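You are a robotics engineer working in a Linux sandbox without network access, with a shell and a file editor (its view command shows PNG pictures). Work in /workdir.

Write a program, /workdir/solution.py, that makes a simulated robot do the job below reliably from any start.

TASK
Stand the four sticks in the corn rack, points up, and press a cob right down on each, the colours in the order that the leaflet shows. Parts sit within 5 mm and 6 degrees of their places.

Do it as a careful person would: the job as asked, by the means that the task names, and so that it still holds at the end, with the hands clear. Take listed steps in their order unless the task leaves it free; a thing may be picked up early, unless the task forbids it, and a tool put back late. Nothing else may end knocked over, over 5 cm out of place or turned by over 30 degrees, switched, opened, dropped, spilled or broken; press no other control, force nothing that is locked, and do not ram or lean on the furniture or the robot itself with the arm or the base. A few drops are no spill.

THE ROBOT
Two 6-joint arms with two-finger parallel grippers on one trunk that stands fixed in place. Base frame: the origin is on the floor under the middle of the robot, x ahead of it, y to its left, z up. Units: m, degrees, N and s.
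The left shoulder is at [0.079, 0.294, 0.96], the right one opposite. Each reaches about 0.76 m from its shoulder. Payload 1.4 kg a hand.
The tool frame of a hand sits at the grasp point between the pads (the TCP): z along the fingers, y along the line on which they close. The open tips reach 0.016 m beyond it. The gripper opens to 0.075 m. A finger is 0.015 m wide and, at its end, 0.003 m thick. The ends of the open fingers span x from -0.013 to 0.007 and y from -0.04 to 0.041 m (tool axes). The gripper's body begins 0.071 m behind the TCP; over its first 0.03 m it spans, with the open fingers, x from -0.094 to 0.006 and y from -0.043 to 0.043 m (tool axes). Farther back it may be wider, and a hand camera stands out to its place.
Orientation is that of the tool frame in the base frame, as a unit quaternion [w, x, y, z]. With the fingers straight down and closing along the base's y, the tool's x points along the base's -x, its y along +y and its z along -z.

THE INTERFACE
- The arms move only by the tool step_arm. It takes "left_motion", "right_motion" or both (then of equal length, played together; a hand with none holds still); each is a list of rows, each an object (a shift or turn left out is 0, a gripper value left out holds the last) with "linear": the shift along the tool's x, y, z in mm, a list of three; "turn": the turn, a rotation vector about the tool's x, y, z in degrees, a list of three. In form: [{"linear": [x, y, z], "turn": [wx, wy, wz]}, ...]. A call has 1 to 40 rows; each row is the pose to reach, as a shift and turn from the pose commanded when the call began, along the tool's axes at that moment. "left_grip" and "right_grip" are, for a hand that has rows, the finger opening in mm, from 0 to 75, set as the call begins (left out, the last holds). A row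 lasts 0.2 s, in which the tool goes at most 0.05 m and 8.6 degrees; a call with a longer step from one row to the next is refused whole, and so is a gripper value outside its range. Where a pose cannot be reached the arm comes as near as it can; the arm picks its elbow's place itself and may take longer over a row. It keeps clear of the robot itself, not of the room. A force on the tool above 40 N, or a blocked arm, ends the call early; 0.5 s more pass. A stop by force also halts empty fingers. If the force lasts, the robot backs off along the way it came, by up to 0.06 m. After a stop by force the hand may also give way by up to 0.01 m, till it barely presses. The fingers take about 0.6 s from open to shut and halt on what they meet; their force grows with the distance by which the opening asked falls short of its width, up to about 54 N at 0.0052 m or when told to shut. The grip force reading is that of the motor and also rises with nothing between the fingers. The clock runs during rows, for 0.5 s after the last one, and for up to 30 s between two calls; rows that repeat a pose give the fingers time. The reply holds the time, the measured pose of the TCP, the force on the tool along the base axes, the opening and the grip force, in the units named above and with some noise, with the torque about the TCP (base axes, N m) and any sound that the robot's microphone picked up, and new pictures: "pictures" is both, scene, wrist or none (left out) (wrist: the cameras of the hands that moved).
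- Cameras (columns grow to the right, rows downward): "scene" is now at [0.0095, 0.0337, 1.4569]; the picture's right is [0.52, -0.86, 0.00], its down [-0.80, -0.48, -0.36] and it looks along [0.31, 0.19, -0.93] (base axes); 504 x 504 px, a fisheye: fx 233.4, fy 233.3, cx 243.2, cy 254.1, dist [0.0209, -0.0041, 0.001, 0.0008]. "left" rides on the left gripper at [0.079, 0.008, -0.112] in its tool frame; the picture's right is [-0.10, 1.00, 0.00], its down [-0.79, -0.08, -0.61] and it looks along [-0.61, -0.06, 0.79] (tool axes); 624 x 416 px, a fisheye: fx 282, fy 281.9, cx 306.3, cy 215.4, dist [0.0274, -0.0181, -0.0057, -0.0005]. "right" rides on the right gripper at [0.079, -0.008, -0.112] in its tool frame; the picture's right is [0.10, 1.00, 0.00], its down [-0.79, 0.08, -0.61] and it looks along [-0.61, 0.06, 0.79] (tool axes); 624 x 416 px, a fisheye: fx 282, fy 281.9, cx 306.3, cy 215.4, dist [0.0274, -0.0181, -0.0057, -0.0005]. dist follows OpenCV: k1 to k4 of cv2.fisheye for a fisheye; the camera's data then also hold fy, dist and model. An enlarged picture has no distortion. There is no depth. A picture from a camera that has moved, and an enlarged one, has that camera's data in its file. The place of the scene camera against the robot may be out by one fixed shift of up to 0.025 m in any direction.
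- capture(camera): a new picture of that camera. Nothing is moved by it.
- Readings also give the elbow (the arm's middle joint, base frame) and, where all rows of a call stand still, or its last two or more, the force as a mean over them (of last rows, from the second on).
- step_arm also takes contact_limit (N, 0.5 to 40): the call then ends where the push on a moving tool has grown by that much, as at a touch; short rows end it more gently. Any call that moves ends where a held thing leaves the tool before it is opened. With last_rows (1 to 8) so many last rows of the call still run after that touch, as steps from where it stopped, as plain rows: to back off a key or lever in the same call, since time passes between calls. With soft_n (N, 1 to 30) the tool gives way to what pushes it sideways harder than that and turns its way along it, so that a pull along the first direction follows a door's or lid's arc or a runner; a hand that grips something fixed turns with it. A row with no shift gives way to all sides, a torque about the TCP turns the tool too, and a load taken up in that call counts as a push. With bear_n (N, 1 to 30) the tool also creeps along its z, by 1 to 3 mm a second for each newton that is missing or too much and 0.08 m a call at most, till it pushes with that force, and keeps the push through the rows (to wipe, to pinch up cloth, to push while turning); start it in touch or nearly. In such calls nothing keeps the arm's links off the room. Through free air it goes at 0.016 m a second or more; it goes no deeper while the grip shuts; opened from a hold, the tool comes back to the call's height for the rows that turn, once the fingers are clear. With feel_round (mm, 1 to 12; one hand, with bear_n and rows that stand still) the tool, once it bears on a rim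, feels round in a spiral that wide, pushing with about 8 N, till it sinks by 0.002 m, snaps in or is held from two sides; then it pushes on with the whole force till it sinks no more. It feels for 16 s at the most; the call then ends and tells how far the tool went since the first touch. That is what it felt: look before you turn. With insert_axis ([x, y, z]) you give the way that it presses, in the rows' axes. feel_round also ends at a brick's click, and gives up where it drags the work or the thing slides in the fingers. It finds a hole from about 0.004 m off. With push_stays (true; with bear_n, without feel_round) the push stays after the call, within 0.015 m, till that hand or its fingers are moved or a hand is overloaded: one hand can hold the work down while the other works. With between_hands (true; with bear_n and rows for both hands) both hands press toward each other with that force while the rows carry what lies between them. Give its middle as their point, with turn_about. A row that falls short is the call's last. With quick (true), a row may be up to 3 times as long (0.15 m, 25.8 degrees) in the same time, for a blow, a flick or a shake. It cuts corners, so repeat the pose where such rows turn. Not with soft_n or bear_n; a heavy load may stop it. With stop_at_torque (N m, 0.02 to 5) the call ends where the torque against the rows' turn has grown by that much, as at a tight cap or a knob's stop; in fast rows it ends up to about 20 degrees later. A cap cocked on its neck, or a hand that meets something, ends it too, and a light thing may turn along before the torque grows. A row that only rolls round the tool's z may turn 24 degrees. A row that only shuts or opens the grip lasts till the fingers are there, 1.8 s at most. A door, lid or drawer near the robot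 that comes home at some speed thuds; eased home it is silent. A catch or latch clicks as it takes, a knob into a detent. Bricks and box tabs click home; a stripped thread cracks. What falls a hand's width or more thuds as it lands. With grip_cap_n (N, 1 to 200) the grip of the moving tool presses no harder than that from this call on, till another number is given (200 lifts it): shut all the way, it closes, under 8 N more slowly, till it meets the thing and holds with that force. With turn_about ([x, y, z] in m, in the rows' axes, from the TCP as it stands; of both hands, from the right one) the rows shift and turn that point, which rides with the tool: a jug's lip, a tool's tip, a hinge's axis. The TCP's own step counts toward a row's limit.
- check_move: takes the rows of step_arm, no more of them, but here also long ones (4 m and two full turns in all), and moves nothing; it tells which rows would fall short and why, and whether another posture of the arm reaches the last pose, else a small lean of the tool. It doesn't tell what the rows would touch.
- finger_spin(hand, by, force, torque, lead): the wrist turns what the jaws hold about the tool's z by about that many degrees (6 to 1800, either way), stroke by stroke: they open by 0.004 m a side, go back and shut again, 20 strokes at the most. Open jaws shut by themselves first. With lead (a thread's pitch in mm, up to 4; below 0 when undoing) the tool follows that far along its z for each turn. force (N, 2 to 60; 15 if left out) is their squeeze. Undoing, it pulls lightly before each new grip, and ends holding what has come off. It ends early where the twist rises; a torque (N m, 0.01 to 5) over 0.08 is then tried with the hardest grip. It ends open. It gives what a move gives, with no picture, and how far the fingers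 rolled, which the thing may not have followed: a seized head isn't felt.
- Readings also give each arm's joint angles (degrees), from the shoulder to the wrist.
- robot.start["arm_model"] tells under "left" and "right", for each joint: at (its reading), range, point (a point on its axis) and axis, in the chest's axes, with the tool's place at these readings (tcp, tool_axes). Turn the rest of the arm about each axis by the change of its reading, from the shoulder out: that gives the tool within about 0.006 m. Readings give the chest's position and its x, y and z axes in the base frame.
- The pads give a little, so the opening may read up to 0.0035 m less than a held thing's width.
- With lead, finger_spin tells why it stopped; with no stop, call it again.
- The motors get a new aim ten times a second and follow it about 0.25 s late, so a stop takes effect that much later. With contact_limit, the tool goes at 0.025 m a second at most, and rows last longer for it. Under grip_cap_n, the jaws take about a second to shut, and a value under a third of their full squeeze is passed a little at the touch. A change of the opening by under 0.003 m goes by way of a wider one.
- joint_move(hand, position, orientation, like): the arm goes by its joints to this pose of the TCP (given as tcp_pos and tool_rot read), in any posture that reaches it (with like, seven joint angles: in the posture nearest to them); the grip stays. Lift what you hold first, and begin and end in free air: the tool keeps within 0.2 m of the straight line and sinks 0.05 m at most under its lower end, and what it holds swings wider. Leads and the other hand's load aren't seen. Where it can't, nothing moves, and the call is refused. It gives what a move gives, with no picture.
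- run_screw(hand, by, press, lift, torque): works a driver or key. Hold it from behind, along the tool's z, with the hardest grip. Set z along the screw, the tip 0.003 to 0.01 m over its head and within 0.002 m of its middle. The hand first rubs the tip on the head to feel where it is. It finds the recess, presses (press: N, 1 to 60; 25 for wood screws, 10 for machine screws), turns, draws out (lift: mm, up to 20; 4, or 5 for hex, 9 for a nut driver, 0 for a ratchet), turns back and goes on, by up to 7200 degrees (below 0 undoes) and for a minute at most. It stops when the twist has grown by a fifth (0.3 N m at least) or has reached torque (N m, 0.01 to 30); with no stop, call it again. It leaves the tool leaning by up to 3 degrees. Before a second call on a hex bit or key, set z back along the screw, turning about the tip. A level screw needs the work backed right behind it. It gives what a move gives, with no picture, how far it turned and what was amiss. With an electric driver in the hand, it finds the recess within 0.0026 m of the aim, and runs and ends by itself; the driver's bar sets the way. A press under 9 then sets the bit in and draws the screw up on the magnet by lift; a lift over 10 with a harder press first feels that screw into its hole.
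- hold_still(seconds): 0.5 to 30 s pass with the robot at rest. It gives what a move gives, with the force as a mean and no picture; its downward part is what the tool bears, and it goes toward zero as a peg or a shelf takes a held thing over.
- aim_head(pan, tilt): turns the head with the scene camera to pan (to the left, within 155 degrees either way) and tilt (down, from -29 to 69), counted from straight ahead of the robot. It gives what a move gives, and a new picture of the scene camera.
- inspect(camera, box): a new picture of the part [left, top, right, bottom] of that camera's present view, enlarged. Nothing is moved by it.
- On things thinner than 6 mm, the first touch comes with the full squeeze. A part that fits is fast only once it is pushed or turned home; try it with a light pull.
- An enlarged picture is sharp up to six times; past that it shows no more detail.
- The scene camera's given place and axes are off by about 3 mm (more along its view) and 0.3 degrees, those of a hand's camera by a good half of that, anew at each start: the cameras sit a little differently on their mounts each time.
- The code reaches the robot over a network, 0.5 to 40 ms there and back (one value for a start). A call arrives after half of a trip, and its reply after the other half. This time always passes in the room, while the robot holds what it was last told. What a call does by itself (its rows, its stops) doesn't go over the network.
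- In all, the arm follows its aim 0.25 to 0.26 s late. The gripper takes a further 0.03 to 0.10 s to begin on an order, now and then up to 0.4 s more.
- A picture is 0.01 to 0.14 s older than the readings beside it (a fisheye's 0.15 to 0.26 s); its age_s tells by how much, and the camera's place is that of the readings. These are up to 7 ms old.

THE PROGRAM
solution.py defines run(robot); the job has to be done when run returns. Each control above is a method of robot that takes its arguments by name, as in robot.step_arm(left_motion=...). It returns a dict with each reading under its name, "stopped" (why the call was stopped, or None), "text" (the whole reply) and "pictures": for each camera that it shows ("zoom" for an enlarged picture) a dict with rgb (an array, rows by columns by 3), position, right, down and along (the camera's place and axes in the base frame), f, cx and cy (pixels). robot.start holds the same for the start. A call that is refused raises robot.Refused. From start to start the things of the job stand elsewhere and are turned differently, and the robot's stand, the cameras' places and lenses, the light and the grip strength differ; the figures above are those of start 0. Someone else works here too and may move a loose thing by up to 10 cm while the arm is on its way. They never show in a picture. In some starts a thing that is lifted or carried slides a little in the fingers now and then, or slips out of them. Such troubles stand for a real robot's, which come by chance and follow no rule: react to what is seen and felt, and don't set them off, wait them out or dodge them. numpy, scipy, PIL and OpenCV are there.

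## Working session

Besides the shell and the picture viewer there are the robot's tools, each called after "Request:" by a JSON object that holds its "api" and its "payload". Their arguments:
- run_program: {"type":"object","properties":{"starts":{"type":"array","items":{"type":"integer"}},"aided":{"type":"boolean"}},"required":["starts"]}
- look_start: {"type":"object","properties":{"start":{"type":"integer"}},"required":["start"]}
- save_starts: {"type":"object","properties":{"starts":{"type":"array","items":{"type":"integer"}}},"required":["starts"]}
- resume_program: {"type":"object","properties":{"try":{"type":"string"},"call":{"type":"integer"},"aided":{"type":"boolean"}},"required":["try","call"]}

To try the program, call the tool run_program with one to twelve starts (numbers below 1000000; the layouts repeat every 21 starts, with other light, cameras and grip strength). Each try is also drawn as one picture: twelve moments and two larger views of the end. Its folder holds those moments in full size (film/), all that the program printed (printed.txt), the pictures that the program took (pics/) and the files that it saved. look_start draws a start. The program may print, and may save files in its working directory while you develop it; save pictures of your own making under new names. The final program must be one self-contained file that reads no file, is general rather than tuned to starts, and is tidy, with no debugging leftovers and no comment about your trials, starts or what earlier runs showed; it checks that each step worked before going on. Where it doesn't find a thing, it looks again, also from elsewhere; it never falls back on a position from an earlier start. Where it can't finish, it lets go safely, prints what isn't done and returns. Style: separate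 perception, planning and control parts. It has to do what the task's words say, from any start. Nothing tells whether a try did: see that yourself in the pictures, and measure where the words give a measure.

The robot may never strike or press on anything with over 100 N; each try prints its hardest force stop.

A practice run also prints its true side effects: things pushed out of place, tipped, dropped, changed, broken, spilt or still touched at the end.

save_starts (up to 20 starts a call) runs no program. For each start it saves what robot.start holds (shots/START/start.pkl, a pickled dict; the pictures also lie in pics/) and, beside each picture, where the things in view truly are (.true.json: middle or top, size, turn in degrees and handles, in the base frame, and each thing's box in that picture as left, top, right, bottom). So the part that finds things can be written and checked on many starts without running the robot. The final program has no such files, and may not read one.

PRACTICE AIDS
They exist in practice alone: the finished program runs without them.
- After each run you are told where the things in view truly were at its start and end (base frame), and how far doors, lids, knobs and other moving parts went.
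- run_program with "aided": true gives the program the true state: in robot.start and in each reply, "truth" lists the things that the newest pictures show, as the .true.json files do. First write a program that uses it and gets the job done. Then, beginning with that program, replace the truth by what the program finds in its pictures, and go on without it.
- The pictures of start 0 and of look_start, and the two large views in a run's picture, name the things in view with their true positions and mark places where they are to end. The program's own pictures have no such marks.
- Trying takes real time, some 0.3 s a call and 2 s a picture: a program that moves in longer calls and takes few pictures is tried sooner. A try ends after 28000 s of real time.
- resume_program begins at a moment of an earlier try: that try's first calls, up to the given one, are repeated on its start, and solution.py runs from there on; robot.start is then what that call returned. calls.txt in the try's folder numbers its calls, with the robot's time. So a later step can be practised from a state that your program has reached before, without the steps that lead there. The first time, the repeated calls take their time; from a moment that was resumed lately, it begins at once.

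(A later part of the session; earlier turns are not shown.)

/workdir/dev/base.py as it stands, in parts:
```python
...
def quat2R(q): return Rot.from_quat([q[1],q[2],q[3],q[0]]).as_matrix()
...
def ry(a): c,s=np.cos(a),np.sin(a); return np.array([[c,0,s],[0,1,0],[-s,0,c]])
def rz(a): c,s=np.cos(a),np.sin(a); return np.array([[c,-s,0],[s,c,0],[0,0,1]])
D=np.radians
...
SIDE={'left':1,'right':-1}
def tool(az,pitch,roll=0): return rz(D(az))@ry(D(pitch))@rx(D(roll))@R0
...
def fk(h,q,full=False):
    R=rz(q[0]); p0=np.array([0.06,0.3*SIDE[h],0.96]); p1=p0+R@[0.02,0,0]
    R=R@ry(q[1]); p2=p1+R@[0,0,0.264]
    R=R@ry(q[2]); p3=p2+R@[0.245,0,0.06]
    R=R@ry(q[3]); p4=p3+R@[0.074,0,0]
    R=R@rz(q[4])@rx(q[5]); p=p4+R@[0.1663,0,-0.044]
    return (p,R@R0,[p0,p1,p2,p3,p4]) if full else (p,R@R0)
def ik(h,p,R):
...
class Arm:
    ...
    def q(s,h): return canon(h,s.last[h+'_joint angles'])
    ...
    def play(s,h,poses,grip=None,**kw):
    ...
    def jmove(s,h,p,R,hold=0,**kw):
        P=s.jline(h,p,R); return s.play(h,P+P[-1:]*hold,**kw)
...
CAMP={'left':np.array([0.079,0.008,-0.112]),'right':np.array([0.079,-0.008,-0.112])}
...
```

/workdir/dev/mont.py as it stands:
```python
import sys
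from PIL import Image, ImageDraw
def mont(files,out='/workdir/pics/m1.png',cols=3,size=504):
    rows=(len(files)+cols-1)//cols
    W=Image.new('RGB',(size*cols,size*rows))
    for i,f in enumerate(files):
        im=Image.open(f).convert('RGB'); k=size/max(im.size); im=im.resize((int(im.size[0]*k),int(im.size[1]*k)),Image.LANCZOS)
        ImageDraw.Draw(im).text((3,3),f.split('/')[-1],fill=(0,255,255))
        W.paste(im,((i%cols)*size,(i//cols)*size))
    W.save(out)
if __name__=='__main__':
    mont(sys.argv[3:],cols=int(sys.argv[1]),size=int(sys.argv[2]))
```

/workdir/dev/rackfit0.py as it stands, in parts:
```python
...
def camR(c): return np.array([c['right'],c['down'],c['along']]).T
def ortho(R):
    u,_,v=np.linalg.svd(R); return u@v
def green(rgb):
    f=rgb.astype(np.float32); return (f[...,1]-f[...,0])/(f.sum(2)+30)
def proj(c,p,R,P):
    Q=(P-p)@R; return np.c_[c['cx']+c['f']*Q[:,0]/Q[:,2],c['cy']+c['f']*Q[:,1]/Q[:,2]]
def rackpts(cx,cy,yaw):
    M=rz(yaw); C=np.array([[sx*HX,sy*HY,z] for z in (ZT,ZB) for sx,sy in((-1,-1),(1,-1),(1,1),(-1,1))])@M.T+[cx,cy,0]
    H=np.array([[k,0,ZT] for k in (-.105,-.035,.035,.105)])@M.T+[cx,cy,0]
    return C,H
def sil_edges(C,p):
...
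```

```bash
cd /workdir/dev; cat > calfit.py <<'E'
from base import *
from scipy.optimize import least_squares
out=pickle.load(open('cal.pkl','rb'))
def axes(h,q):
    R=rz(q[0]);A=[np.array([0,0,1.])]+[R@[0,1,0]]*3
    R=R@ry(q[1]+q[2]+q[3]);A.append(R@[0,0,1]);A.append(R@rz(q[4])@[1,0,0]);return A
def grav(h,q):
    p,R,P=fk(h,q,True);A=axes(h,q);J=[P[0],P[1],P[2],P[3],P[4],P[4]]
    M=[(1,1.47,(P[1]+P[2])/2),(2,0.98,(P[2]+P[3])/2),(3,0.47,P[4]),(4,0.4,P[4]+R@[0,0,0.03]),(5,0.6,P[4]+R@[0.003,0,0.09])]
    return np.array([sum(A[j]@np.cross(c-J[j],[0,0,-9.81*m]) for k,m,c in M if k>=j) for j in range(6)])
for s in out:
  for h in SIDE:
    E=[e for e in out[s] if e[0]==h]
    prev=[None]+[e[1] for e in E[:-1]]
    E=[(e,np.sign(e[1]-pq) if pq is not None else np.zeros(6)) for e,pq in zip(E,prev) if e[6]<0.22 and e[8]==4 and e[7]>130]
    G=[grav(h,e[1]) for e,_ in E]
    for mode in ('off','off+mount','+grav','+back'):
        def res(x):
            r=[]
            for (e,sg),g in zip(E,G):
                p,R=fk(h,e[1]+x[:6]+(mode in('+grav','+back'))*x[12:18]*g+(mode=='+back')*x[18:24]*sg)
                c=p+R@CAMP[h]
                if mode!='off': c=c+R@x[6:9];R=R@Rot.from_rotvec(x[9:12]).as_matrix()
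                r+=list((e[4]+e[5]@CAMP[h]-c)*1000)+list(np.degrees(Rot.from_matrix(e[5]@R.T).as_rotvec())*4)
            return np.r_[r,x[6:9]/0.002,x[9:12]/0.004,x[12:18]/0.02,x[18:]/0.02]
        o=least_squares(res,np.zeros(24),loss='soft_l1');r=res(o.x)[:6*len(E)].reshape(-1,6)
        print(s,h,mode,len(E),'rms',np.r_[r[:,:3].std(0),r[:,3:].std(0)/4].round(2),'off',np.degrees(o.x[:6]).round(1),*(('m',(o.x[6:9]*1000).round(1),np.degrees(o.x[9:12]).round(2)) if mode=='off+mount' else ()),*(('c',np.degrees(o.x[12:18]).round(2)) if mode[0]=='+' else ()),*(('b',np.degrees(o.x[18:]).round(2)) if mode=='+back' else ()))
E
python3 calfit.py
```

```text
6 left off 25 rms [2.43 1.57 2.09 0.2  0.23 0.18] off [-0.  -2.7  4.3 -3.5 -0.1 -1.2]
6 left off+mount 25 rms [1.88 1.22 1.72 0.08 0.15 0.21] off [-0.1 -1.8  3.1 -2.7  0.1 -1.3] m [ 2.4  0.3 -3. ] [ 0.13 -0.52 -0.01]
6 left +grav 25 rms [1.82 1.25 1.35 0.1  0.17 0.19] off [-0.1 -2.7  2.7 -2.5  0.1 -1.2] c [-0.    0.08  0.09 -0.15  0.54  0.21]
6 left +back 25 rms [1.56 1.11 1.4  0.13 0.16 0.16] off [-0.1 -2.5  2.8 -2.5  0.  -1.2] c [ 0.    0.07  0.04 -0.14  0.51  0.17] b [-0.12 -0.06 -0.07 -0.03 -0.1  -0.15]
6 right off 24 rms [2.07 2.24 4.04 0.18 0.53 0.18] off [-1.5  2.4 -2.8  4.5  2.3  0.6]
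6 right off+mount 24 rms [1.82 1.99 3.69 0.2  0.46 0.18] off [-1.2  2.1 -2.2  4.4  1.8  0.9] m [-1.2 -2.5  0.9] [-0.41 -0.03  0.05]
6 right +grav 24 rms [1.76 1.93 3.56 0.2  0.44 0.18] off [-1.2  2.4 -2.1  3.8  1.7  0.9] c [ 0.   -0.04 -0.02  0.52 -0.92 -0.02]
6 right +back 24 rms [1.78 1.68 3.58 0.19 0.45 0.17] off [-1.2  2.7 -2.8  4.4  1.8  0.9] c [ 0.   -0.04  0.04  0.02 -0.78 -0.07] b [-0.12  0.04  0.12 -0.07 -0.06 -0.1 ]
12 left off 11 rms [5.12 4.98 6.43 0.63 1.4  0.24] off [ 0.1  4.6 -5.   5.5  2.6 -1.9]
12 left off+mount 11 rms [4.17 2.53 5.6  0.62 1.38 0.24] off [-0.1  1.8 -2.9  6.2  2.7 -2. ] m [-4.7 -0.1 14.4] [ 0.08  0.03 -0.  ]
12 left +grav 11 rms [4.14 2.49 5.64 0.64 1.43 0.25] off [-0.1  2.4 -3.2  5.8  2.7 -2. ] c [ 0.   -0.06  0.06  0.29 -0.34  0.03]
12 left +back 11 rms [3.82 1.92 5.78 0.63 1.38 0.23] off [-0.   3.3  1.8  4.8  2.7 -2. ] c [ 0.   -0.11 -0.85  0.84 -0.13 -0.02] b [-0.19 -0.09 -0.08  0.28 -0.09 -0.1 ]
12 right off 24 rms [2.47 2.27 2.31 0.09 0.23 0.12] off [ 0.   2.2 -3.2  4.  -0.3  1.4]
12 right off+mount 24 rms [1.41 1.42 2.1  0.11 0.19 0.12] off [-0.2  1.4 -1.8  3.5 -0.4  1.3] m [-4.   0.9  2.2] [-0.24 -0.08 -0.02]
12 right +grav 24 rms [1.37 1.35 2.02 0.13 0.18 0.12] off [-0.2  1.6 -1.4  2.9 -0.4  1.3] c [-0.   -0.02 -0.08  0.64 -0.35 -0.04]
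12 right +back 24 rms [1.4  0.85 2.04 0.12 0.19 0.12] off [-0.2  1.9 -1.8  3.1 -0.4  1.3] c [ 0.   -0.02 -0.07  0.47 -0.14 -0.08] b [-0.16 -0.    0.09  0.02 -0.07 -0.07]
17 left off 23 rms [1.36 1.72 1.07 0.09 0.16 0.16] off [-0.2  0.2  0.3  0.3  0.8  0.4]
17 left off+mount 23 rms [0.96 1.08 0.69 0.06 0.16 0.16] off [-0.1 -0.5  0.8  0.7  0.8  0.4] m [-1.3 -0.2  4.5] [ 0.03 -0.13  0.  ]
17 left +grav 23 rms [0.96 1.09 0.68 0.08 0.14 0.16] off [-0.1 -0.7  0.5  0.5  0.7  0.4] c [-0.    0.02  0.04  0.24  0.31  0.13]
17 left +back 23 rms [0.77 0.6  0.73 0.11 0.13 0.12] off [-0.  -0.4  0.5  0.4  0.7  0.5] c [-0.    0.01  0.01  0.25  0.37  0.06] b [-0.16 -0.04 -0.01  0.01 -0.08 -0.14]
17 right off 25 rms [1.91 2.07 2.61 0.13 0.21 0.12] off [-0.7 -0.3  0.8  0.5  1.7 -0.8]
17 right off+mount 25 rms [1.15 1.57 2.42 0.1  0.18 0.14] off [-0.6  0.4 -0.2  0.9  1.6 -0.7] m [ 2.4 -0.8 -2.5] [-0.03 -0.18  0.02]
17 right +grav 25 rms [1.1  1.6  2.33 0.11 0.16 0.14] off [-0.6 -0.4  0.3  0.4  1.6 -0.7] c [-0.    0.07 -0.09  0.47 -0.46  0.06]
17 right +back 25 rms [1.12 1.16 2.37 0.09 0.16 0.12] off [-0.6 -0.2 -0.6  0.7  1.6 -0.7] c [ 0.    0.07  0.03  0.19 -0.38 -0.  ] b [-0.14 -0.05 -0.01 -0.07 -0.08 -0.08]
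```

```bash
cd /workdir/dev; cat > calfit2.py <<'E'
from base import *
from scipy.optimize import least_squares
out=pickle.load(open('cal.pkl','rb'))
def feats(mode,q,qm,sg):
    F=[np.ones(6),sg*0.1]
    if mode=='lin': F+=[q-qm]
    if mode=='quad': F+=[q-qm,(q-qm)**2]
    return np.array(F)
for s in out:
  for h in SIDE:
    E=[e for e in out[s] if e[0]==h]
    prev=[None]+[e[1] for e in E[:-1]]
    E=[(e,np.sign(e[1]-pq) if pq is not None else np.zeros(6)) for e,pq in zip(E,prev) if e[6]<0.25 and e[8]==4 and e[7]>120]
    qm=np.mean([e[1] for e,_ in E],0)
    for mode in ('lin','quad'):
        k=len(feats(mode,qm,qm,qm))
        def res(x):
            r=[]
            for (e,sg) in E:
                p,R=fk(h,e[1]+(x[6:].reshape(k,6)*feats(mode,e[1],qm,sg)).sum(0))
                c=p+R@CAMP[h]
                c=c+R@x[:3];R=R@Rot.from_rotvec(x[3:6]).as_matrix()
                r+=list((e[4]+e[5]@CAMP[h]-c)*1000)+list(np.degrees(Rot.from_matrix(e[5]@R.T).as_rotvec())*4)
            return np.r_[r,x[:3]/0.002,x[3:6]/0.004,x[6:]/0.1]
        o=least_squares(res,np.zeros(6+6*k),loss='soft_l1');r=res(o.x)[:6*len(E)].reshape(-1,6)
        X=np.degrees(o.x[6:].reshape(k,6))
        print(s,h,mode,len(E),'rms',np.r_[r[:,:3].std(0),r[:,3:].std(0)/4].round(2),'med',np.median(abs(r[:,:3]),0).round(2),'m',(o.x[:3]*1000).round(1),'off',X[0].round(1),'b',(X[1]*.1).round(2),'lin',X[2].round(1),*( ('q',X[3].round(1)) if k>3 else ()))
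E
python3 calfit2.py; python3 mont.py 4 400 ../pics/d{0,1,4,9,30,31,36,57}.png
```

```text
6 left lin 25 rms [1.29 0.91 1.28 0.1  0.16 0.16] med [0.73 0.77 1.  ] m [ 2.4  0.4 -1. ] off [-0.1 -2.3  3.6 -2.9  0.1 -1.3] b [-0.16 -0.04 -0.01  0.   -0.1  -0.08] lin [ 1.  -0.1 -0.9 -0.7  0.3 -0.2]
6 left quad 25 rms [1.18 0.91 1.27 0.1  0.18 0.15] med [0.53 0.78 0.84] m [ 2.4  0.3 -1.1] off [-0.1 -2.3  3.5 -2.9  0.1 -1.2] b [-0.16 -0.04 -0.    0.01 -0.1  -0.1 ] lin [ 1.  -0.2 -1.  -0.7  0.3 -0.1] q [ 0.1 -0.7  0.5 -0.2 -0.4 -0.1]
6 right lin 25 rms [1.33 1.54 3.7  0.18 0.43 0.17] med [0.6  0.84 2.06] m [ 0.1 -2.8  0.9] off [-1.3  2.3 -2.9  4.7  1.8  0.9] b [-0.19 -0.06 -0.03 -0.07 -0.07 -0.03] lin [ 0.5  0.9  1.1  0.4  0.6 -0.1]
6 right quad 25 rms [1.39 1.48 3.7  0.2  0.45 0.16] med [0.62 0.82 1.96] m [ 0.1 -2.7  0.6] off [-1.3  2.3 -3.   4.7  1.8  1. ] b [-0.19 -0.06 -0.03 -0.08 -0.08 -0.04] lin [ 0.5  0.9  1.   0.4  0.6 -0.1] q [ 0.4  0.6  0.3 -0.3 -0.1 -0.3]
12 left lin 19 rms [3.31 1.82 4.68 0.52 1.09 0.14] med [0.45 0.48 1.19] m [-7.4 -1.6 14.8] off [ 0.1  1.2 -1.9  5.7  2.7 -2. ] b [-0.23 -0.03  0.01  0.13 -0.1  -0.08] lin [ 1.2 -0.1  0.6  0.2  0.5 -0.1]
12 left quad 19 rms [3.09 1.61 4.27 0.45 0.91 0.14] med [1.13 0.45 1.32] m [-7.3 -1.7 14.5] off [ 0.2  1.4 -2.2  5.7  2.8 -2. ] b [-0.22 -0.07  0.01  0.2  -0.12 -0.09] lin [ 1.2 -0.2 -0.  -0.   0.6 -0. ] q [-0.9 -1.2  2.2 -0.4 -0.1 -0.2]
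12 right lin 24 rms [0.94 0.83 2.25 0.11 0.19 0.11] med [0.49 0.46 1.1 ] m [-2.9  1.   1.8] off [-0.2  1.7 -2.4  3.8 -0.3  1.3] b [-0.18 -0.07 -0.02  0.01 -0.07 -0.02] lin [ 0.3  0.9  0.9  0.2  0.2 -0.1]
12 right quad 24 rms [0.94 0.77 2.24 0.12 0.2  0.1 ] med [0.46 0.49 1.09] m [-2.9  1.1  1.6] off [-0.2  1.7 -2.5  3.8 -0.4  1.3] b [-0.18 -0.07 -0.02  0.02 -0.08 -0.02] lin [ 0.2  0.8  0.8  0.1  0.2 -0.1] q [ 0.2 -0.2  0.1 -0.2  0.1 -0.2]
17 left lin 25 rms [0.68 0.61 0.69 0.08 0.1  0.1 ] med [0.43 0.46 0.55] m [-0.9 -0.4  6.1] off [-0.  -0.7  0.8  0.8  0.7  0.5] b [-0.18 -0.06 -0.01  0.02 -0.07 -0.07] lin [ 0.8  0.2 -0.1 -0.3  0.2 -0.2]
17 left quad 25 rms [0.66 0.61 0.7  0.09 0.1  0.1 ] med [0.46 0.44 0.51] m [-0.9 -0.4  6.1] off [-0.  -0.7  0.8  0.8  0.7  0.5] b [-0.18 -0.06 -0.01  0.02 -0.07 -0.07] lin [ 0.8  0.2 -0.1 -0.3  0.2 -0.2] q [ 0.4 -0.1  0.1 -0.  -0.3  0. ]
17 right lin 25 rms [0.87 1.14 2.33 0.09 0.16 0.13] med [0.53 0.9  1.44] m [ 2.7 -1.  -0.8] off [-0.6  0.1 -0.1  1.   1.6 -0.7] b [-0.18 -0.04 -0.03 -0.05 -0.08 -0.06] lin [ 1.   0.8  0.2 -0.1  0.7  0.1]
17 right quad 25 rms [0.91 1.11 2.29 0.11 0.16 0.11] med [0.53 0.96 1.39] m [ 2.7 -1.  -0.9] off [-0.6  0.1 -0.1  1.   1.6 -0.6] b [-0.18 -0.04 -0.04 -0.05 -0.09 -0.06] lin [ 1.   0.7  0.1 -0.2  0.7  0.1] q [ 0.3  0.2  0.3 -0.3  0.1 -0.2]
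```

View /workdir/pics/m1.png

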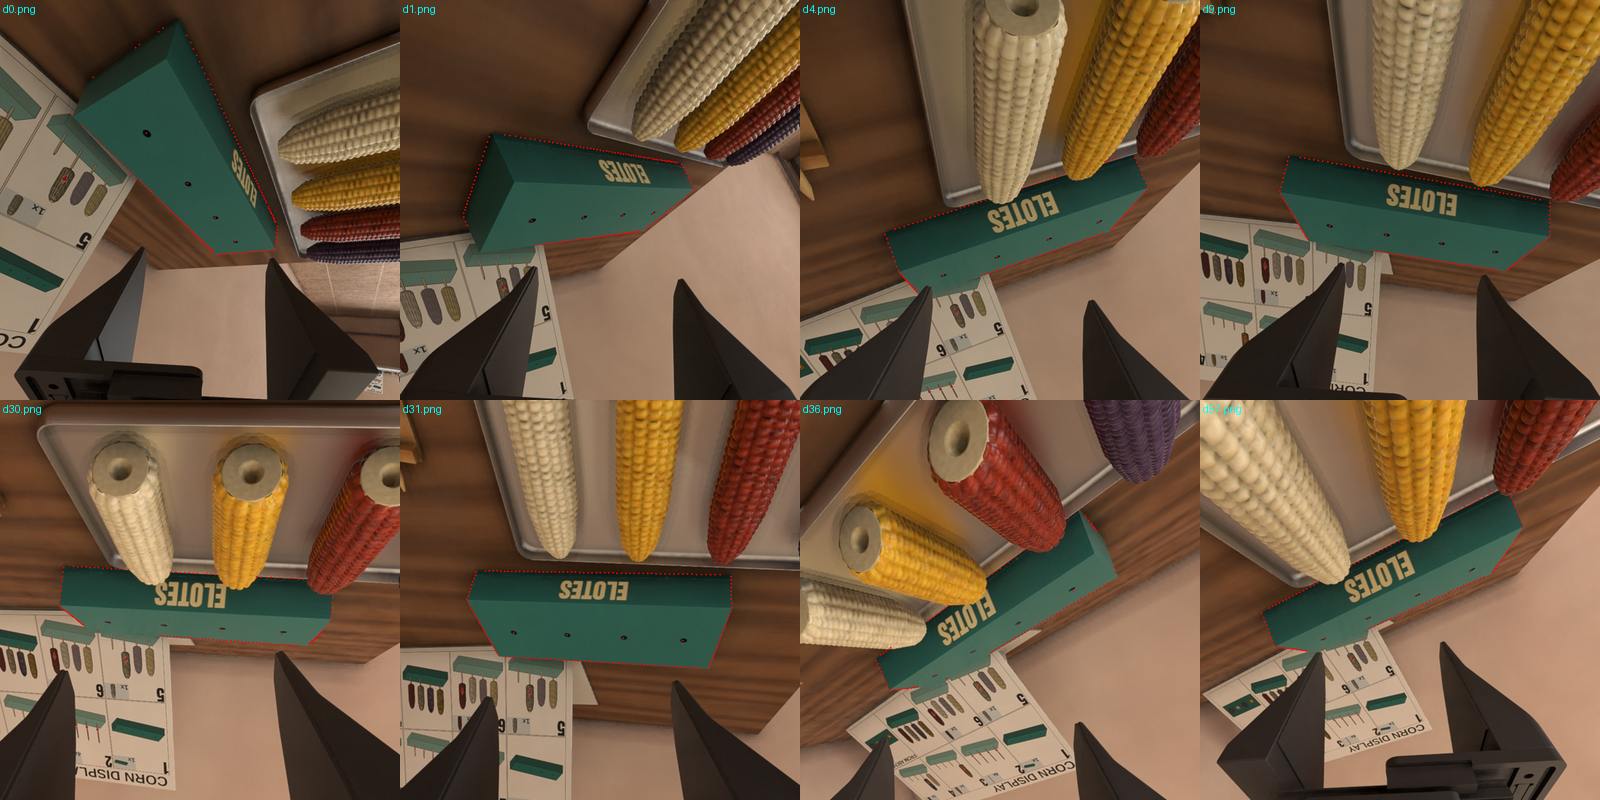

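```bash
cd /workdir/dev; cat > rackfit1.py <<'E'
from rackfit0 import *
def fine(c,p,R,C,H,bottom=True):
    img=cv2.GaussianBlur(c['rgb'].astype(np.float32),(0,0),0.8); g=green(img)
    ctr=proj(c,p,R,C).mean(0); S=[];N=[];T=[];K=[]
    sil=sil_edges(C,p); E=[(e,True) for e in sil]+[((i,(i+1)%4),False) for i in range(4) if (i,(i+1)%4) not in sil]
    for (i,j),outer in E:
        n=int(np.linalg.norm(C[i]-C[j])/0.004); P=C[i]+(C[j]-C[i])*np.linspace(0.04,0.96,n)[:,None]
        U=proj(c,p,R,P); d=U[-1]-U[0]; nn=np.array([d[1],-d[0]])/np.linalg.norm(d)
        if nn@(U[0]-ctr)<0: nn=-nn
        t=np.arange(-4,4.01,0.5); X=U[:,None]+t[None,:,None]*nn
        pr=np.stack([ndi.map_coordinates(img[...,k],[X[...,1],X[...,0]],order=1,cval=np.nan) for k in range(3)],-1)
        for a in range(n):
            v=pr[a]
            if np.isnan(v).any(): continue
            gi=(v[0,1]-v[0,0])/(v[0].sum()+30); go=(v[-1,1]-v[-1,0])/(v[-1].sum()+30)
            if gi<0.08 or (outer and gi-go<0.04) or (not outer and go<0.08): continue
            dc=v[:2].mean(0)-v[-2:].mean(0)
            if np.linalg.norm(dc)<8: continue
            s=v@dc; gr=s[:-2]-s[2:]; b=np.argmax(gr)
            if b in(0,len(gr)-1): continue
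            o=t[b+1]+0.25*(gr[b-1]-gr[b+1])/(gr[b-1]-2*gr[b]+gr[b+1])
            S.append(P[a]);N.append(nn);T.append(U[a]+o*nn);K.append(('bot' if min(i,j)>=4 else 'vert' if max(i,j)>=4 else 'top' if outer else 'crease'))
    for P,u in zip(H,proj(c,p,R,H)):
        r=int(c['f']*0.006/np.linalg.norm(P-p))+4; x0,y0=int(u[0])-r,int(u[1])-r
        if x0<0 or y0<0 or x0+2*r>=624 or y0+2*r>=624: continue
        w=c['rgb'][y0:y0+2*r+1,x0:x0+2*r+1,1].astype(float); bg=np.median(w)
        if (g[y0:y0+2*r+1,x0:x0+2*r+1]>0.05).mean()<0.7: continue
        w=np.clip((0.85*bg-w)/(0.35*bg),0,1)
        if w.sum()<3: continue
        yy,xx=np.mgrid[:2*r+1,:2*r+1]; m=[x0+(w*xx).sum()/w.sum(),y0+(w*yy).sum()/w.sum()]
        for nn in ([1,0],[0,1]): S.append(P);N.append(nn);T.append(m);K.append('hole')
    return tuple(map(np.array,(S,N,T,K)))
if __name__=='__main__':
    C,H=rackpts(0.7,0.03,D(-90)); out=pickle.load(open('cal.pkl','rb')); O={}
    for s in (6,12,17):
        log=pickle.load(open(f'../runs/006_start{s}/log.pkl','rb')); O[s]=[]
        for e,o in zip(log,out[s]):
            c=dict(e['pic']); h=e['h']; Ra=ortho(camR(c)); M=o[5]@o[3].T; R=M@Ra; p=o[4]-M@(o[2]-c['position'])
            for it in range(2):
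                S,N,T,K=fine(c,p,R,C,H)
                if len(S)<20: break
                f=lambda x:((proj(c,p+x[:3],Rot.from_rotvec(x[3:]).as_matrix()@R,S)-T)*N).sum(1)
                x=least_squares(f,np.zeros(6),loss='cauchy',f_scale=0.5).x; r=f(x); p=p+x[:3];R=Rot.from_rotvec(x[3:]).as_matrix()@R
            c.pop('rgb')
            O[s].append(dict(h=h,c=c,S=S,N=N,T=T,K=K,q=o[1],tp=o[2],tR=o[3],r=r,ok=o[6]<0.6 and len(S)>120))
        for k in ('bot','vert','top','crease','hole'):
            r=np.concatenate([e['r'][e['K']==k] for e in O[s] if e['ok']]); print(s,k,len(r),np.median(r).round(2),np.median(abs(r)).round(2))
    pickle.dump(O,open('cal2.pkl','wb'))
E
python3 rackfit1.py
cat > calfit3.py <<'E'
from rackfit0 import *
import sys
O=pickle.load(open('cal2.pkl','rb'))
def axes(h,q):
    R=rz(q[0]);A=[np.array([0,0,1.])]+[R@[0,1,0]]*3
    R=R@ry(q[1]+q[2]+q[3]);A.append(R@[0,0,1]);A.append(R@rz(q[4])@[1,0,0]);return A
def grav(h,q):
    p,R,P=fk(h,q,True);A=axes(h,q);J=[P[0],P[1],P[2],P[3],P[4],P[4]]
    M=[(1,1.47,(P[1]+P[2])/2),(2,0.98,(P[2]+P[3])/2),(3,0.47,P[4]),(4,0.4,P[4]+R@[0,0,0.03]),(5,0.6,P[4]+R@[0.003,0,0.09])]
    return np.array([sum(A[j]@np.cross(c-J[j],[0,0,-9.81*m]) for k,m,c in M if k>=j) for j in range(6)])
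for s in O:
  for h in SIDE:
    E=[e for e in O[s] if e['h']==h]
    for e,pq in zip(E,[None]+[e['q'] for e in E[:-1]]):
        e['sg']=np.sign(e['q']-pq) if pq is not None else np.zeros(6); e['g']=grav(h,e['q'])
        Ra=ortho(camR(e['c'])); e['tR']=Ra@ortho(np.array([[-0.1*SIDE[h],1,0],[-0.79,-0.08*SIDE[h],-0.61],[-0.61,-0.06*SIDE[h],0.79]]))
        e['Rm']=e['tR'].T@Ra
    E=[e for e in E if e['ok']]
    st=pickle.load(open(f'../shots/{s}/start.pkl','rb')); c=st['pictures'][h]; tR=quat2R(st[h+'_tool_rot']); Rm=tR.T@ortho(camR(c)); pm=tR.T@(c['position']-st[h+'_tcp_pos'])
    for e in E:
        tR=ortho(camR(e['c']))@Rm.T; e['q']=ik(h,e['c']['position']-tR@pm,tR)[0]
    qm=np.mean([e['q'] for e in E],0)
    for mode in ('o','ob','obg','obgl','obgf'):
        def res(x,per=False):
            r=[]
            for e in E:
                p,R=fk(h,e['q']+x[:6]+('b' in mode)*x[12:18]*e['sg']+('g' in mode)*x[18:24]*e['g']+('l' in mode)*x[24:30]*(e['q']-qm))
                c=dict(e['c']); c['f']*=1+('f' in mode)*x[30]
                r.append(((proj(c,p+R@(pm+x[6:9]),R@Rot.from_rotvec(x[9:12]).as_matrix()@Rm,e['S'][::3])-e['T'][::3])*e['N'][::3]).sum(1))
            return r if per else np.concatenate(r+[x[6:9]/0.002,x[9:12]/0.004,x[12:]/0.02])
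        x=least_squares(res,np.zeros(31),loss='soft_l1').x; r=res(x,True)
        X=np.degrees(x)
        print(s,h[0],mode,len(E),'px %.2f'%np.mean([np.median(abs(a)) for a in r]),'off',X[:6].round(1),'m',(x[6:9]*1e3).round(1),X[9:12].round(1),*({'ob':('b',X[12:18].round(2)),'obg':('g',X[18:24].round(2)),'obgl':('l',X[24:30].round(2)),'obgf':('f',x[30].round(4))}.get(mode,())))
E
python3 calfit3.py
```

```text
6 bot 4213 0.21 0.25
6 vert 1105 -0.15 0.21
6 top 6055 0.02 0.14
6 crease 4440 -0.1 0.13
6 hole 458 0.02 0.16
12 bot 4213 0.21 0.26
12 vert 1100 -0.13 0.2
12 top 5745 0.02 0.14
12 crease 4435 -0.09 0.13
12 hole 450 0.02 0.17
17 bot 4424 0.2 0.22
17 vert 1154 -0.15 0.22
17 top 6003 0.02 0.14
17 crease 4509 -0.1 0.14
17 hole 468 0.02 0.16
6 l o 29 px 1.02 off [-0.   0.3 -0.7  0.1 -0.3 -1.2] m [ 5.6 -1.4 -5. ] [-0.3 -1.2  0. ]
6 l ob 29 px 0.90 off [ 0.1  0.4 -0.8  0.1 -0.4 -1.2] m [ 5.4 -1.6 -6.1] [-0.3 -1.1  0. ] b [-0.18 -0.01 -0.01 -0.   -0.15  0.02]
6 l obg 29 px 0.45 off [ 0.2 -2.1  1.1 -1.1 -0.5 -1.2] m [ 1.5 -1.7 -3.2] [-0.3 -0.5  0. ] g [ 0.    0.1   0.03  0.15  0.83 -1.37]
6 l obgl 29 px 0.38 off [ 0.2 -1.5  1.5 -1.3 -0.7 -1.2] m [ 1.4 -1.8 -4.1] [-0.3 -0.4  0. ] l [ 0.36  0.07 -0.17 -0.1   1.64  0.13]
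6 l obgf 29 px 0.44 off [ 0.2 -2.2  1.2 -1.2 -0.5 -1.2] m [ 1.9 -1.7 -3.9] [-0.3 -0.4  0. ] f 0.004
6 r o 29 px 2.25 off [-1.8  1.  -0.3  3.   2.8  0.4] m [-4.2 -1.9  2.4] [-0.2  0.5  0. ]
6 r ob 29 px 1.86 off [-1.8  1.5 -1.1  3.5  2.8  0.6] m [-4.3 -1.3  0.5] [-0.1  0.7  0. ] b [-0.11 -0.04 -0.01 -0.11  0.02 -0.15]
6 r obg 29 px 1.53 off [-1.8  3.  -3.2  3.9  2.8  0.6] m [-1.7 -0.   0.2] [0.  0.4 0. ] g [ 0.   -0.07  0.14  0.34 -0.24 -1.11]
6 r obgl 29 px 1.42 off [-1.8  2.3 -3.5  3.   2.8  0.7] m [-2.   1.1 -2.9] [ 0.2  0.5 -0. ] l [-0.44  0.01  1.14  1.4   0.32 -0.45]
6 r obgf 29 px 1.54 off [-1.8  2.9 -3.1  3.9  2.8  0.6] m [-1.2 -0.1 -0.6] [0.  0.4 0. ] f 0.0041
12 l o 29 px 6.73 off [ 0.6  0.8 -0.3  4.2  2.2 -1.9] m [-14.2  -4.3   9.1] [-0.   1.1  0. ]
12 l ob 29 px 6.34 off [ 0.5  1.1 -1.   4.6  2.3 -2. ] m [-14.   -5.9   9.2] [-0.1  1.3  0. ] b [ 0.21 -0.11 -0.03 -0.04  0.59  0.08]
12 l obg 29 px 5.48 off [ 0.4  2.7 -3.4  5.2  2.5 -2.1] m [-8.4 -4.  11.4] [0.  0.3 0. ] g [-0.   -0.05 -0.05  1.77  0.06  0.45]
12 l obgl 29 px 5.32 off [ 0.4  4.9 -2.8  2.8  2.2 -2. ] m [-8.5 -3.9  7.5] [0.  0.3 0. ] l [-0.88  1.45  0.51  1.73  2.5  -0.89]
12 l obgf 29 px 5.47 off [ 0.4  2.5 -3.3  5.2  2.5 -2.1] m [-7.5 -4.1 10.3] [-0.   0.4  0. ] f 0.0068
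12 r o 29 px 1.53 off [-0.5  0.6 -0.2  2.2  0.2  0.9] m [-6.1 -0.2  3.3] [-0.3  0.2  0. ]
12 r ob 29 px 1.15 off [-0.5  1.1 -0.9  2.6  0.2  1. ] m [-5.7  0.7  1.3] [-0.2  0.2 -0. ] b [-0.12 -0.04  0.01 -0.04 -0.03 -0.15]
12 r obg 29 px 0.88 off [-0.5  2.2 -2.2  2.8  0.2  1. ] m [-4.5  1.6  0.2] [-0.1  0.1 -0. ] g [-0.   -0.05  0.07  0.27 -0.27 -1.85]
12 r obgl 29 px 0.79 off [-0.5  0.1 -2.6  2.9  0.3  1.1] m [-4.2  2.3 -1.7] [-0.   0.2 -0. ] l [-0.31 -1.15  0.92  0.87  1.11 -0.27]
12 r obgf 29 px 0.88 off [-0.5  2.1 -2.1  2.8  0.2  1. ] m [-4.1  1.4 -0.6] [-0.1  0.2 -0. ] f 0.0041
17 l o 29 px 0.79 off [-0.   0.2  0.1  0.9  0.5  0.4] m [-3.3 -0.8  1. ] [-0.1  0.   0. ]
17 l ob 29 px 0.45 off [ 0.1  0.5 -0.4  1.1  0.4  0.4] m [-2.9 -1.4  0.3] [-0.2  0.1  0. ] b [-0.12 -0.05 -0.02 -0.03  0.01 -0.02]
17 l obg 29 px 0.31 off [ 0.1  0.7 -1.1  1.   0.4  0.4] m [-2.9 -1.6 -0.2] [-0.2  0.1  0. ] g [-0.   -0.    0.06  0.26 -0.28 -0.98]
17 l obgl 29 px 0.27 off [ 0.1 -0.3 -0.7  1.   0.4  0.4] m [-2.9 -1.6 -0.1] [-0.2  0.2  0. ] l [ 0.19 -0.42  0.36  0.41  0.82 -0.09]
17 l obgf 29 px 0.32 off [ 0.1  0.8 -1.1  1.   0.4  0.4] m [-3.  -1.6 -0. ] [-0.2  0.1  0. ] f -0.001
17 r o 30 px 0.74 off [-1.   0.5 -0.1  0.8  2.5 -1.1] m [ 1.7 -0.3 -1.4] [ 0.2 -0.1  0. ]
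17 r ob 30 px 0.59 off [-1.   0.7 -0.5  0.9  2.5 -1. ] m [ 1.6  0.4 -3. ] [ 0.3 -0.  -0. ] b [-0.13 -0.02 -0.02 -0.05 -0.04 -0.03]
17 r obg 30 px 0.53 off [-1.1  1.  -1.4  0.9  2.5 -1. ] m [ 1.3  0.4 -3.5] [ 0.3  0.1 -0. ] g [-0.   -0.    0.11  0.1  -0.33 -1.38]
17 r obgl 30 px 0.48 off [-1.1  0.7 -1.4  0.9  2.7 -1. ] m [ 1.1  0.4 -2.9] [ 0.3  0.1 -0. ] l [0.34 0.36 0.33 0.25 1.75 0.07]
17 r obgf 30 px 0.53 off [-1.1  1.  -1.4  0.9  2.5 -1. ] m [ 1.2  0.5 -3.3] [ 0.3  0.1 -0. ] f -0.0012
```

```bash
cd /workdir/dev; cat > calfit4.py <<'E'
from rackfit0 import *
O=pickle.load(open('cal2.pkl','rb'))
for s,h in ((12,'left'),):
    E=[e for e in O[s] if e['h']==h and e['ok']]
    for e in sorted(E,key=lambda e:e['q'][0]):
        c=e['c'];p,R=c['position'],ortho(camR(c))
        f=lambda x:((proj(c,p+x[:3],Rot.from_rotvec(x[3:]).as_matrix()@R,e['S'])-e['T'])*e['N']).sum(1)
        x=least_squares(f,np.zeros(6),loss='soft_l1',f_scale=0.5).x
        M=Rot.from_rotvec(x[3:]).as_matrix(); tp=p+x[:3]+M@(e['tp']-p); A=rz(-e['q'][0])
        print(np.degrees(e['q']).round(0),'arm dp',(A@(tp-e['tp'])*1e3).round(1),'rot',np.degrees(A@x[3:]).round(1),'tool rot',np.degrees(e['tR'].T@x[3:]).round(1), np.median(abs(f(x))).round(2))
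E
python3 calfit4.py
```

```text
[-44.   1.  41.   5.  23. -33.] arm dp [ -1.2  21.3 -14.5] rot [0.9 4.9 2.8] tool rot [-4.9  2.8  0.6] 0.13
[-40.  43.  -6.  10.  35.  -8.] arm dp [  0.8  15.9 -13.6] rot [1.  4.8 3. ] tool rot [-3.4  4.4  1.4] 0.17
[-33.  29.  -4.  23.  16.  -7.] arm dp [  2.4  10.  -14.3] rot [0.9 5.4 3.4] tool rot [-3.6  5.4 -0.4] 0.27
[-32.  -8.  58. -16.  12.  15.] arm dp [  2.7  11.7 -19.8] rot [-0.3  5.4  3. ] tool rot [-0.8  6.  -0.7] 0.1
[-32.  49. -49.  63.  14. -16.] arm dp [ -9.9   8.1 -29.9] rot [1.8 9.1 2.9] tool rot [-5.4  8.   0.5] 0.27
[-32.  24.   8.  16.  13. -26.] arm dp [19.7 13.6  7.1] rot [0.8 2.  3.4] tool rot [-3.6  0.9 -1.5] 0.27
[-31.  12.  19.  17.  11.   2.] arm dp [  1.5   9.2 -13.8] rot [0.7 5.4 3.5] tool rot [-2.6  5.8 -1.1] 0.23
[-30.  35. -21.  42.  11. -41.] arm dp [  2.1  14.7 -14.3] rot [1.2 5.5 3.2] tool rot [-5.9  2.5 -0.9] 0.29
[-29.  47. -21.  19.  16. -26.] arm dp [  2.8   9.4 -14.9] rot [0.7 5.2 2.9] tool rot [-4.7  3.8 -0.1] 0.25
[-27.  26. -19.  53.   3. -26.] arm dp [  4.    6.2 -10.7] rot [1.7 5.8 3.4] tool rot [-5.4  4.  -1.7] 0.27
[-26.  41. -32.  51.   5.   9.] arm dp [ -0.3   3.2 -12.2] rot [1.5 6.4 3.3] tool rot [-1.8  6.9 -1.5] 0.22
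[-25.  36. -32.  60.   0. -16.] arm dp [ 3.1  3.6 -9.9] rot [2.1 6.2 3.4] tool rot [-4.9  5.1 -2.1] 0.21
[-24.  29.  -9.  35.   2.  22.] arm dp [ -0.1   3.9 -11.6] rot [0.9 6.  3.1] tool rot [-0.1  6.5 -1.8] 0.21
[-23.   7.  33.   2.  -3. -28.] arm dp [  5.4   9.2 -17.4] rot [0.3 6.  3.6] tool rot [-5.3  3.8 -2.4] 0.2
[-20.  48. -46.  52.  -6.   1.] arm dp [ -9.3   4.4 -33.7] rot [ 1.3 10.   3.7] tool rot [-3.1  9.8 -3.4] 0.17
[-20.  19. -11.  53.  -8. -19.] arm dp [ 4.3  4.4 -9.4] rot [1.7 6.3 3.8] tool rot [-5.   4.4 -3.4] 0.26
[-16.   3.  23.  18. -11.  19.] arm dp [  2.    0.5 -17.3] rot [0.3 6.3 3.3] tool rot [-0.5  6.3 -3.2] 0.25
[-13.  23.   4.  25. -18.  -9.] arm dp [  4.   -0.3 -12.5] rot [1.1 6.5 3.3] tool rot [-3.8  5.  -3.9] 0.25
[-12.  30.   9.   6. -21.  -6.] arm dp [  4.9   2.9 -16. ] rot [0.4 6.7 3.5] tool rot [-3.3  5.2 -4.5] 0.26
[-11.  22.   7.  21. -21. -12.] arm dp [  4.5  -0.8 -14.2] rot [1.1 6.7 3.3] tool rot [-4.   4.9 -4.1] 0.24
[-11.  25.  22.  -5. -23.  28.] arm dp [  2.    1.5 -17. ] rot [0.1 6.9 3.4] tool rot [ 0.3  6.1 -4.6] 0.2
[-11.  53. -34.  39. -28.   2.] arm dp [  1.6  -1.6 -11.5] rot [1.3 7.1 3.1] tool rot [-2.6  5.5 -5. ] 0.26
[-10.  40. -22.  37. -24.  16.] arm dp [  1.6  -1.8 -12.6] rot [1.  7.  3.2] tool rot [-1.   6.1 -4.7] 0.23
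[ -9.  44. -24.  31. -30.  15.] arm dp [  2.2  -2.5 -13.5] rot [0.9 7.3 3.1] tool rot [-1.1  6.  -5.2] 0.21
[ -6.  10.   7.  33. -23.   5.] arm dp [  3.5  -3.  -13.7] rot [0.8 6.8 3.3] tool rot [-2.2  5.7 -4.5] 0.25
[ -5.  46. -30.  48. -29.  72.] arm dp [ -6.4  -3.5 -16.1] rot [1.5 7.6 2.8] tool rot [ 4.7  4.2 -5.3] 0.16
[ -4.  21.  16.  10. -32.  57.] arm dp [ -1.3  -4.  -18.4] rot [0.6 7.4 3. ] tool rot [ 3.   4.9 -5.5] 0.21
[ -4.  39.  -7.  28. -33.  42.] arm dp [ -2.7  -4.3 -12.9] rot [1.3 7.4 2.9] tool rot [ 1.6  5.6 -5.5] 0.22
[ 10.  20.  35.  -9. -51.  65.] arm dp [ -1.5  -9.4 -17.9] rot [0.6 7.8 2.8] tool rot [ 2.4  3.8 -7. ] 0.14
```

```bash
cd /workdir/dev; cat > calfit5.py <<'E'
from rackfit1 import *
exec(open('calfit3.py').read().split('for s in O:')[0])
C,H=rackpts(0.7,0.03,D(-90))
for s in O:
  log=pickle.load(open(f'../runs/006_start{s}/log.pkl','rb'))
  for e,l in zip(O[s],log): e['c']=l['pic']
  for h in SIDE:
    E=[e for e in O[s] if e['h']==h]
    st=pickle.load(open(f'../shots/{s}/start.pkl','rb')); c=st['pictures'][h]; tR=quat2R(st[h+'_tool_rot']); Rm=tR.T@ortho(camR(c)); pm=tR.T@(c['position']-st[h+'_tcp_pos'])
    for e in E:
        tR=ortho(camR(e['c']))@Rm.T; e['q']=ik(h,e['c']['position']-tR@pm,tR)[0]
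    for e,pq in zip(E,[None]+[e['q'] for e in E[:-1]]):
        e['sg']=np.sign(e['q']-pq) if pq is not None else np.zeros(6); e['g']=grav(h,e['q'])
    E=[e for e in E if e['ok']]
    qm=np.mean([e['q'] for e in E],0); x=np.zeros(31)
    def pose(e,x,mode):
        p,R=fk(h,e['q']+x[:6]+('b' in mode)*x[12:18]*e['sg']+('g' in mode)*x[18:24]*e['g']+('l' in mode)*x[24:30]*(e['q']-qm))
        return p+R@(pm+x[6:9]),R@Rot.from_rotvec(x[9:12]).as_matrix()@Rm
    for it,mode in enumerate(('ob','obg','obg','ob','o')):
        def res(x,per=False):
            r=[((proj(e['c'],*pose(e,x,mode),e['S'][::3])-e['T'][::3])*e['N'][::3]).sum(1) for e in E]
            return r if per else np.concatenate(r+[x[6:9]/0.002,x[9:12]/0.004,x[12:]/0.02])
        x=least_squares(res,x,loss='cauchy',max_nfev=25).x; r=res(x,True)
        X=np.degrees(x)
        if it<2:
            for e in E:
                o=fine(e['c'],*pose(e,x,mode),C,H)
                if len(o[0])>60: e['S'],e['N'],e['T'],e['K']=o
        else: print(s,h[0],mode,len(E),'px %.2f max %.2f'%(np.mean([np.median(abs(a)) for a in r]),np.max([np.median(abs(a)) for a in r])),'off',X[:6].round(1),'m',(x[6:9]*1e3).round(1),X[9:12].round(1),*({'ob':('b',X[12:18].round(2)),'obg':('g',X[18:24].round(2))}.get(mode,())))
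E
time python3 calfit5.py
```

```text
6 l obg 29 px 0.42 max 0.71 off [ 0.2 -2.   0.9 -1.  -0.5 -1.2] m [ 2.  -1.6 -3.1] [-0.3 -0.5  0. ] g [ 0.    0.1   0.03  0.15  0.88 -0.86]
6 l ob 29 px 0.88 max 3.41 off [ 0.1  0.5 -1.   0.2 -0.4 -1.3] m [ 5.5 -1.7 -6.2] [-0.3 -1.1  0. ] b [-0.19 -0.01 -0.   -0.   -0.17  0.03]
6 l o 29 px 1.01 max 3.25 off [-0.   0.3 -0.8  0.2 -0.3 -1.2] m [ 5.5 -1.6 -5.1] [-0.2 -1.1  0. ]
6 r obg 29 px 1.44 max 23.63 off [-1.7  3.  -2.8  3.6  2.8  0.7] m [-3.2 -1.  -1.4] [-0.1  0.5  0. ] g [-0.   -0.06  0.09  0.38 -0.57 -0.32]
6 r ob 29 px 1.85 max 24.14 off [-1.7  1.5 -1.   3.4  2.7  0.7] m [-6.1 -2.1 -0.6] [-0.2  0.8  0. ] b [-0.05 -0.02  0.02 -0.06  0.06 -0.12]
6 r o 29 px 2.15 max 23.74 off [-1.7  1.3 -0.6  3.1  2.7  0.6] m [-6.1 -2.5  0.7] [-0.2  0.7  0. ]
12 l obg 29 px 5.31 max 49.34 off [ 0.4  2.5 -2.8  4.9  2.4 -2. ] m [-9.5 -3.7 11.5] [0.  0.5 0. ] g [ 0.   -0.06  0.02  1.12  0.03  0.42]
12 l ob 29 px 5.94 max 50.29 off [ 0.6  0.6 -0.1  4.1  2.2 -1.9] m [-15.6  -6.4  11.3] [-0.2  1.5  0. ] b [ 0.27 -0.07  0.   -0.07  0.63 -0.18]
12 l o 29 px 6.49 max 48.68 off [ 0.6 -0.3  1.3  3.1  2.  -2.1] m [-14.5  -2.3  14.2] [0.2 1.4 0. ]
12 r obg 29 px 0.87 max 11.20 off [-0.5  1.8 -2.2  2.8  0.1  1.1] m [-5.   1.5  0.9] [-0.1  0.2 -0. ] g [ 0.   -0.03  0.07  0.39  0.02 -8.76]
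12 r ob 29 px 1.10 max 11.31 off [-0.4  1.1 -0.9  2.6  0.2  1. ] m [-6.8  0.6  0.3] [-0.2  0.3 -0. ] b [-0.07 -0.04  0.02 -0.04  0.04 -0.09]
12 r o 29 px 1.49 max 11.03 off [-0.4  0.7 -0.3  2.3  0.2  1. ] m [-6.5  0.2  2.9] [-0.3  0.3 -0. ]
17 l obg 29 px 0.31 max 0.67 off [ 0.1  0.6 -1.1  1.1  0.4  0.4] m [-2.7 -1.5  0.2] [-0.2  0.1  0. ] g [ 0.    0.    0.06  0.29 -0.1  -0.86]
17 l ob 29 px 0.44 max 1.48 off [ 0.1  0.5 -0.4  1.1  0.4  0.4] m [-3.1 -1.4  0.1] [-0.2  0.1  0. ] b [-0.12 -0.05 -0.02 -0.03  0.01 -0.03]
17 l o 29 px 0.74 max 2.39 off [-0.1  0.3  0.   0.8  0.5  0.4] m [-3.8 -0.8  0.1] [-0.1  0.2  0. ]
17 r obg 30 px 0.51 max 2.35 off [-1.1  0.3 -0.8  0.6  2.6 -1. ] m [ 1.   0.3 -2. ] [ 0.2  0.1 -0. ] g [ 0.    0.02  0.08  0.28  0.15 -0.52]
17 r ob 30 px 0.58 max 3.05 off [-1.1  0.7 -0.4  0.7  2.6 -1. ] m [ 1.   0.5 -3.4] [ 0.3  0.1 -0. ] b [-0.14 -0.03 -0.02 -0.03 -0.06 -0.03]
17 r o 30 px 0.74 max 1.95 off [-1.   0.5 -0.1  0.7  2.5 -1.1] m [ 0.8 -0.2 -1.7] [ 0.2 -0.1  0. ]
real	2m15.495s
user	2m45.775s
sys	0m3.350s
```

```bash
cd /workdir/dev; cat > c6.py <<'E'
from rackfit1 import *
O=pickle.load(open('cal2.pkl','rb')); s=12
log=pickle.load(open(f'../runs/006_start{s}/log.pkl','rb')); C,H=rackpts(0.7,0.03,D(-90)); F=[]
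for i,(e,l) in enumerate(zip(O[s],log)):
    q=np.degrees(e['q']).round(0)
    if e['h']=='left' and tuple(q[:2]) in ((-32,49),(-32,24),(-20,48)):
        c=l['pic']; print(i,q,l['r']['stopped'],l['r']['time_s'],log[i-1]['r']['time_s'],c['age_s'],'cam-tcp',e['tR'].T@(c['position']-e['tp']),l['r']['left_force'])
        im=c['rgb'].copy()
        for u in e['T']: cv2.circle(im,(int(u[0]),int(u[1])),1,(255,0,0),-1)
        for u in proj(c,c['position'],camR(c),np.r_[C,H]): cv2.circle(im,(int(u[0]),int(u[1])),3,(0,0,255),-1)
        cv2.imwrite(f'../pics/e{i}.png',im[...,::-1]); F.append(f'../pics/e{i}.png')
from mont import mont; mont(F,cols=3,size=450)
E
python3 c6.py
```

```text
38 [-20.  48. -46.  52.  -6.   1.] None 108.8 107.1 0.18 cam-tcp [ 0.0789  0.008  -0.1118] [-9.5, 3.5, -3.8]
39 [-32.  24.   8.  16.  13. -26.] None 110.5 108.8 0.184 cam-tcp [ 0.0792  0.0081 -0.1113] [4.4, -2.4, 1.5]
58 [-32.  49. -49.  63.  14. -16.] None 152.5 150.8 0.188 cam-tcp [ 0.0787  0.0078 -0.1114] [-9.2, 4.8, -4.0]
```

View /workdir/pics/m1.png

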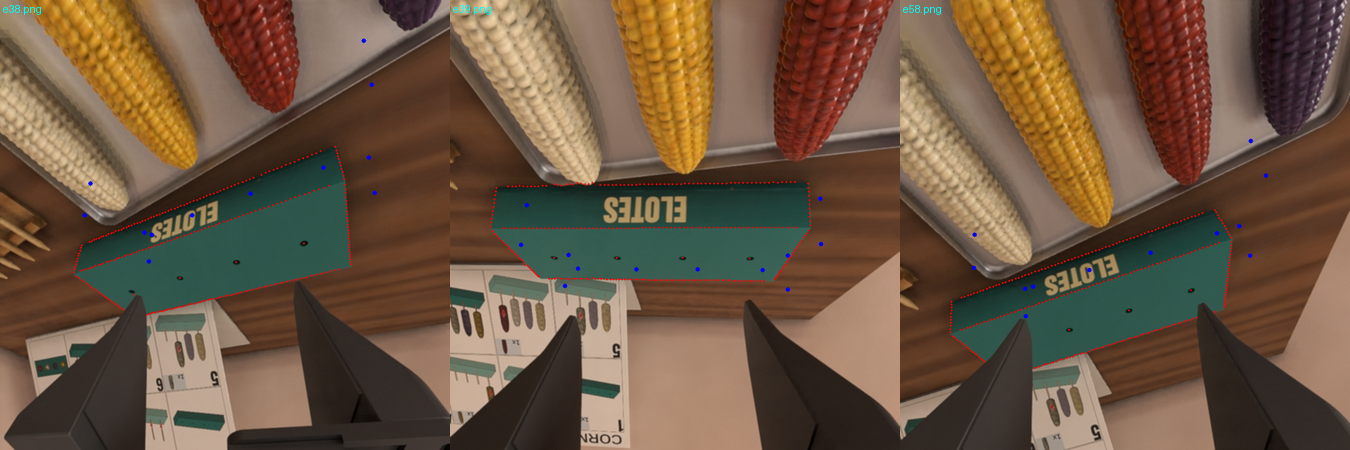

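```bash
cd /workdir/dev; cat > exp3.py <<'E'
def run(robot):
    A=Arm(robot); log=[]
    for h,p,R in (('left',[0.66,0.2,0.98],tool(-10,25)),('right',[0.5,-0.2,0.9],tool(0,88))):
        A.jmove(h,p,R,hold=5)
        q0=ik(h,np.array(p),R)[0]; cur=0
        seq=list(np.arange(1,9)*0.4)+list(3.2-np.arange(1,13)*0.4)+list(-1.6+np.arange(1,9)*0.4)+[1.6,1.6,-3,3,-3,3,0]
        for k,v in enumerate(seq):
            n=1 if k<30 else (2 if k<32 else 10)
            r=A.play(h,[fk(h,q0+D(cur+(v-cur)*(i+1)/n)) for i in range(n)]); cur=v
            print(h[0],'%5.1f'%v,(np.degrees(ik(h,*A.pose(h))[0]-q0)-v).round(2),r[h+'_force'])
        r=robot.hold_still(seconds=5); A.last=r
        print('held',(np.degrees(ik(h,*A.pose(h))[0]-q0)-v).round(2),r[h+'_force'])
        A.jmove(h,[0.27,0.3*SIDE[h],1.0],tool(0,80))
E
cat base.py exp3.py > ../solution.py
```

```text
(no output)
```

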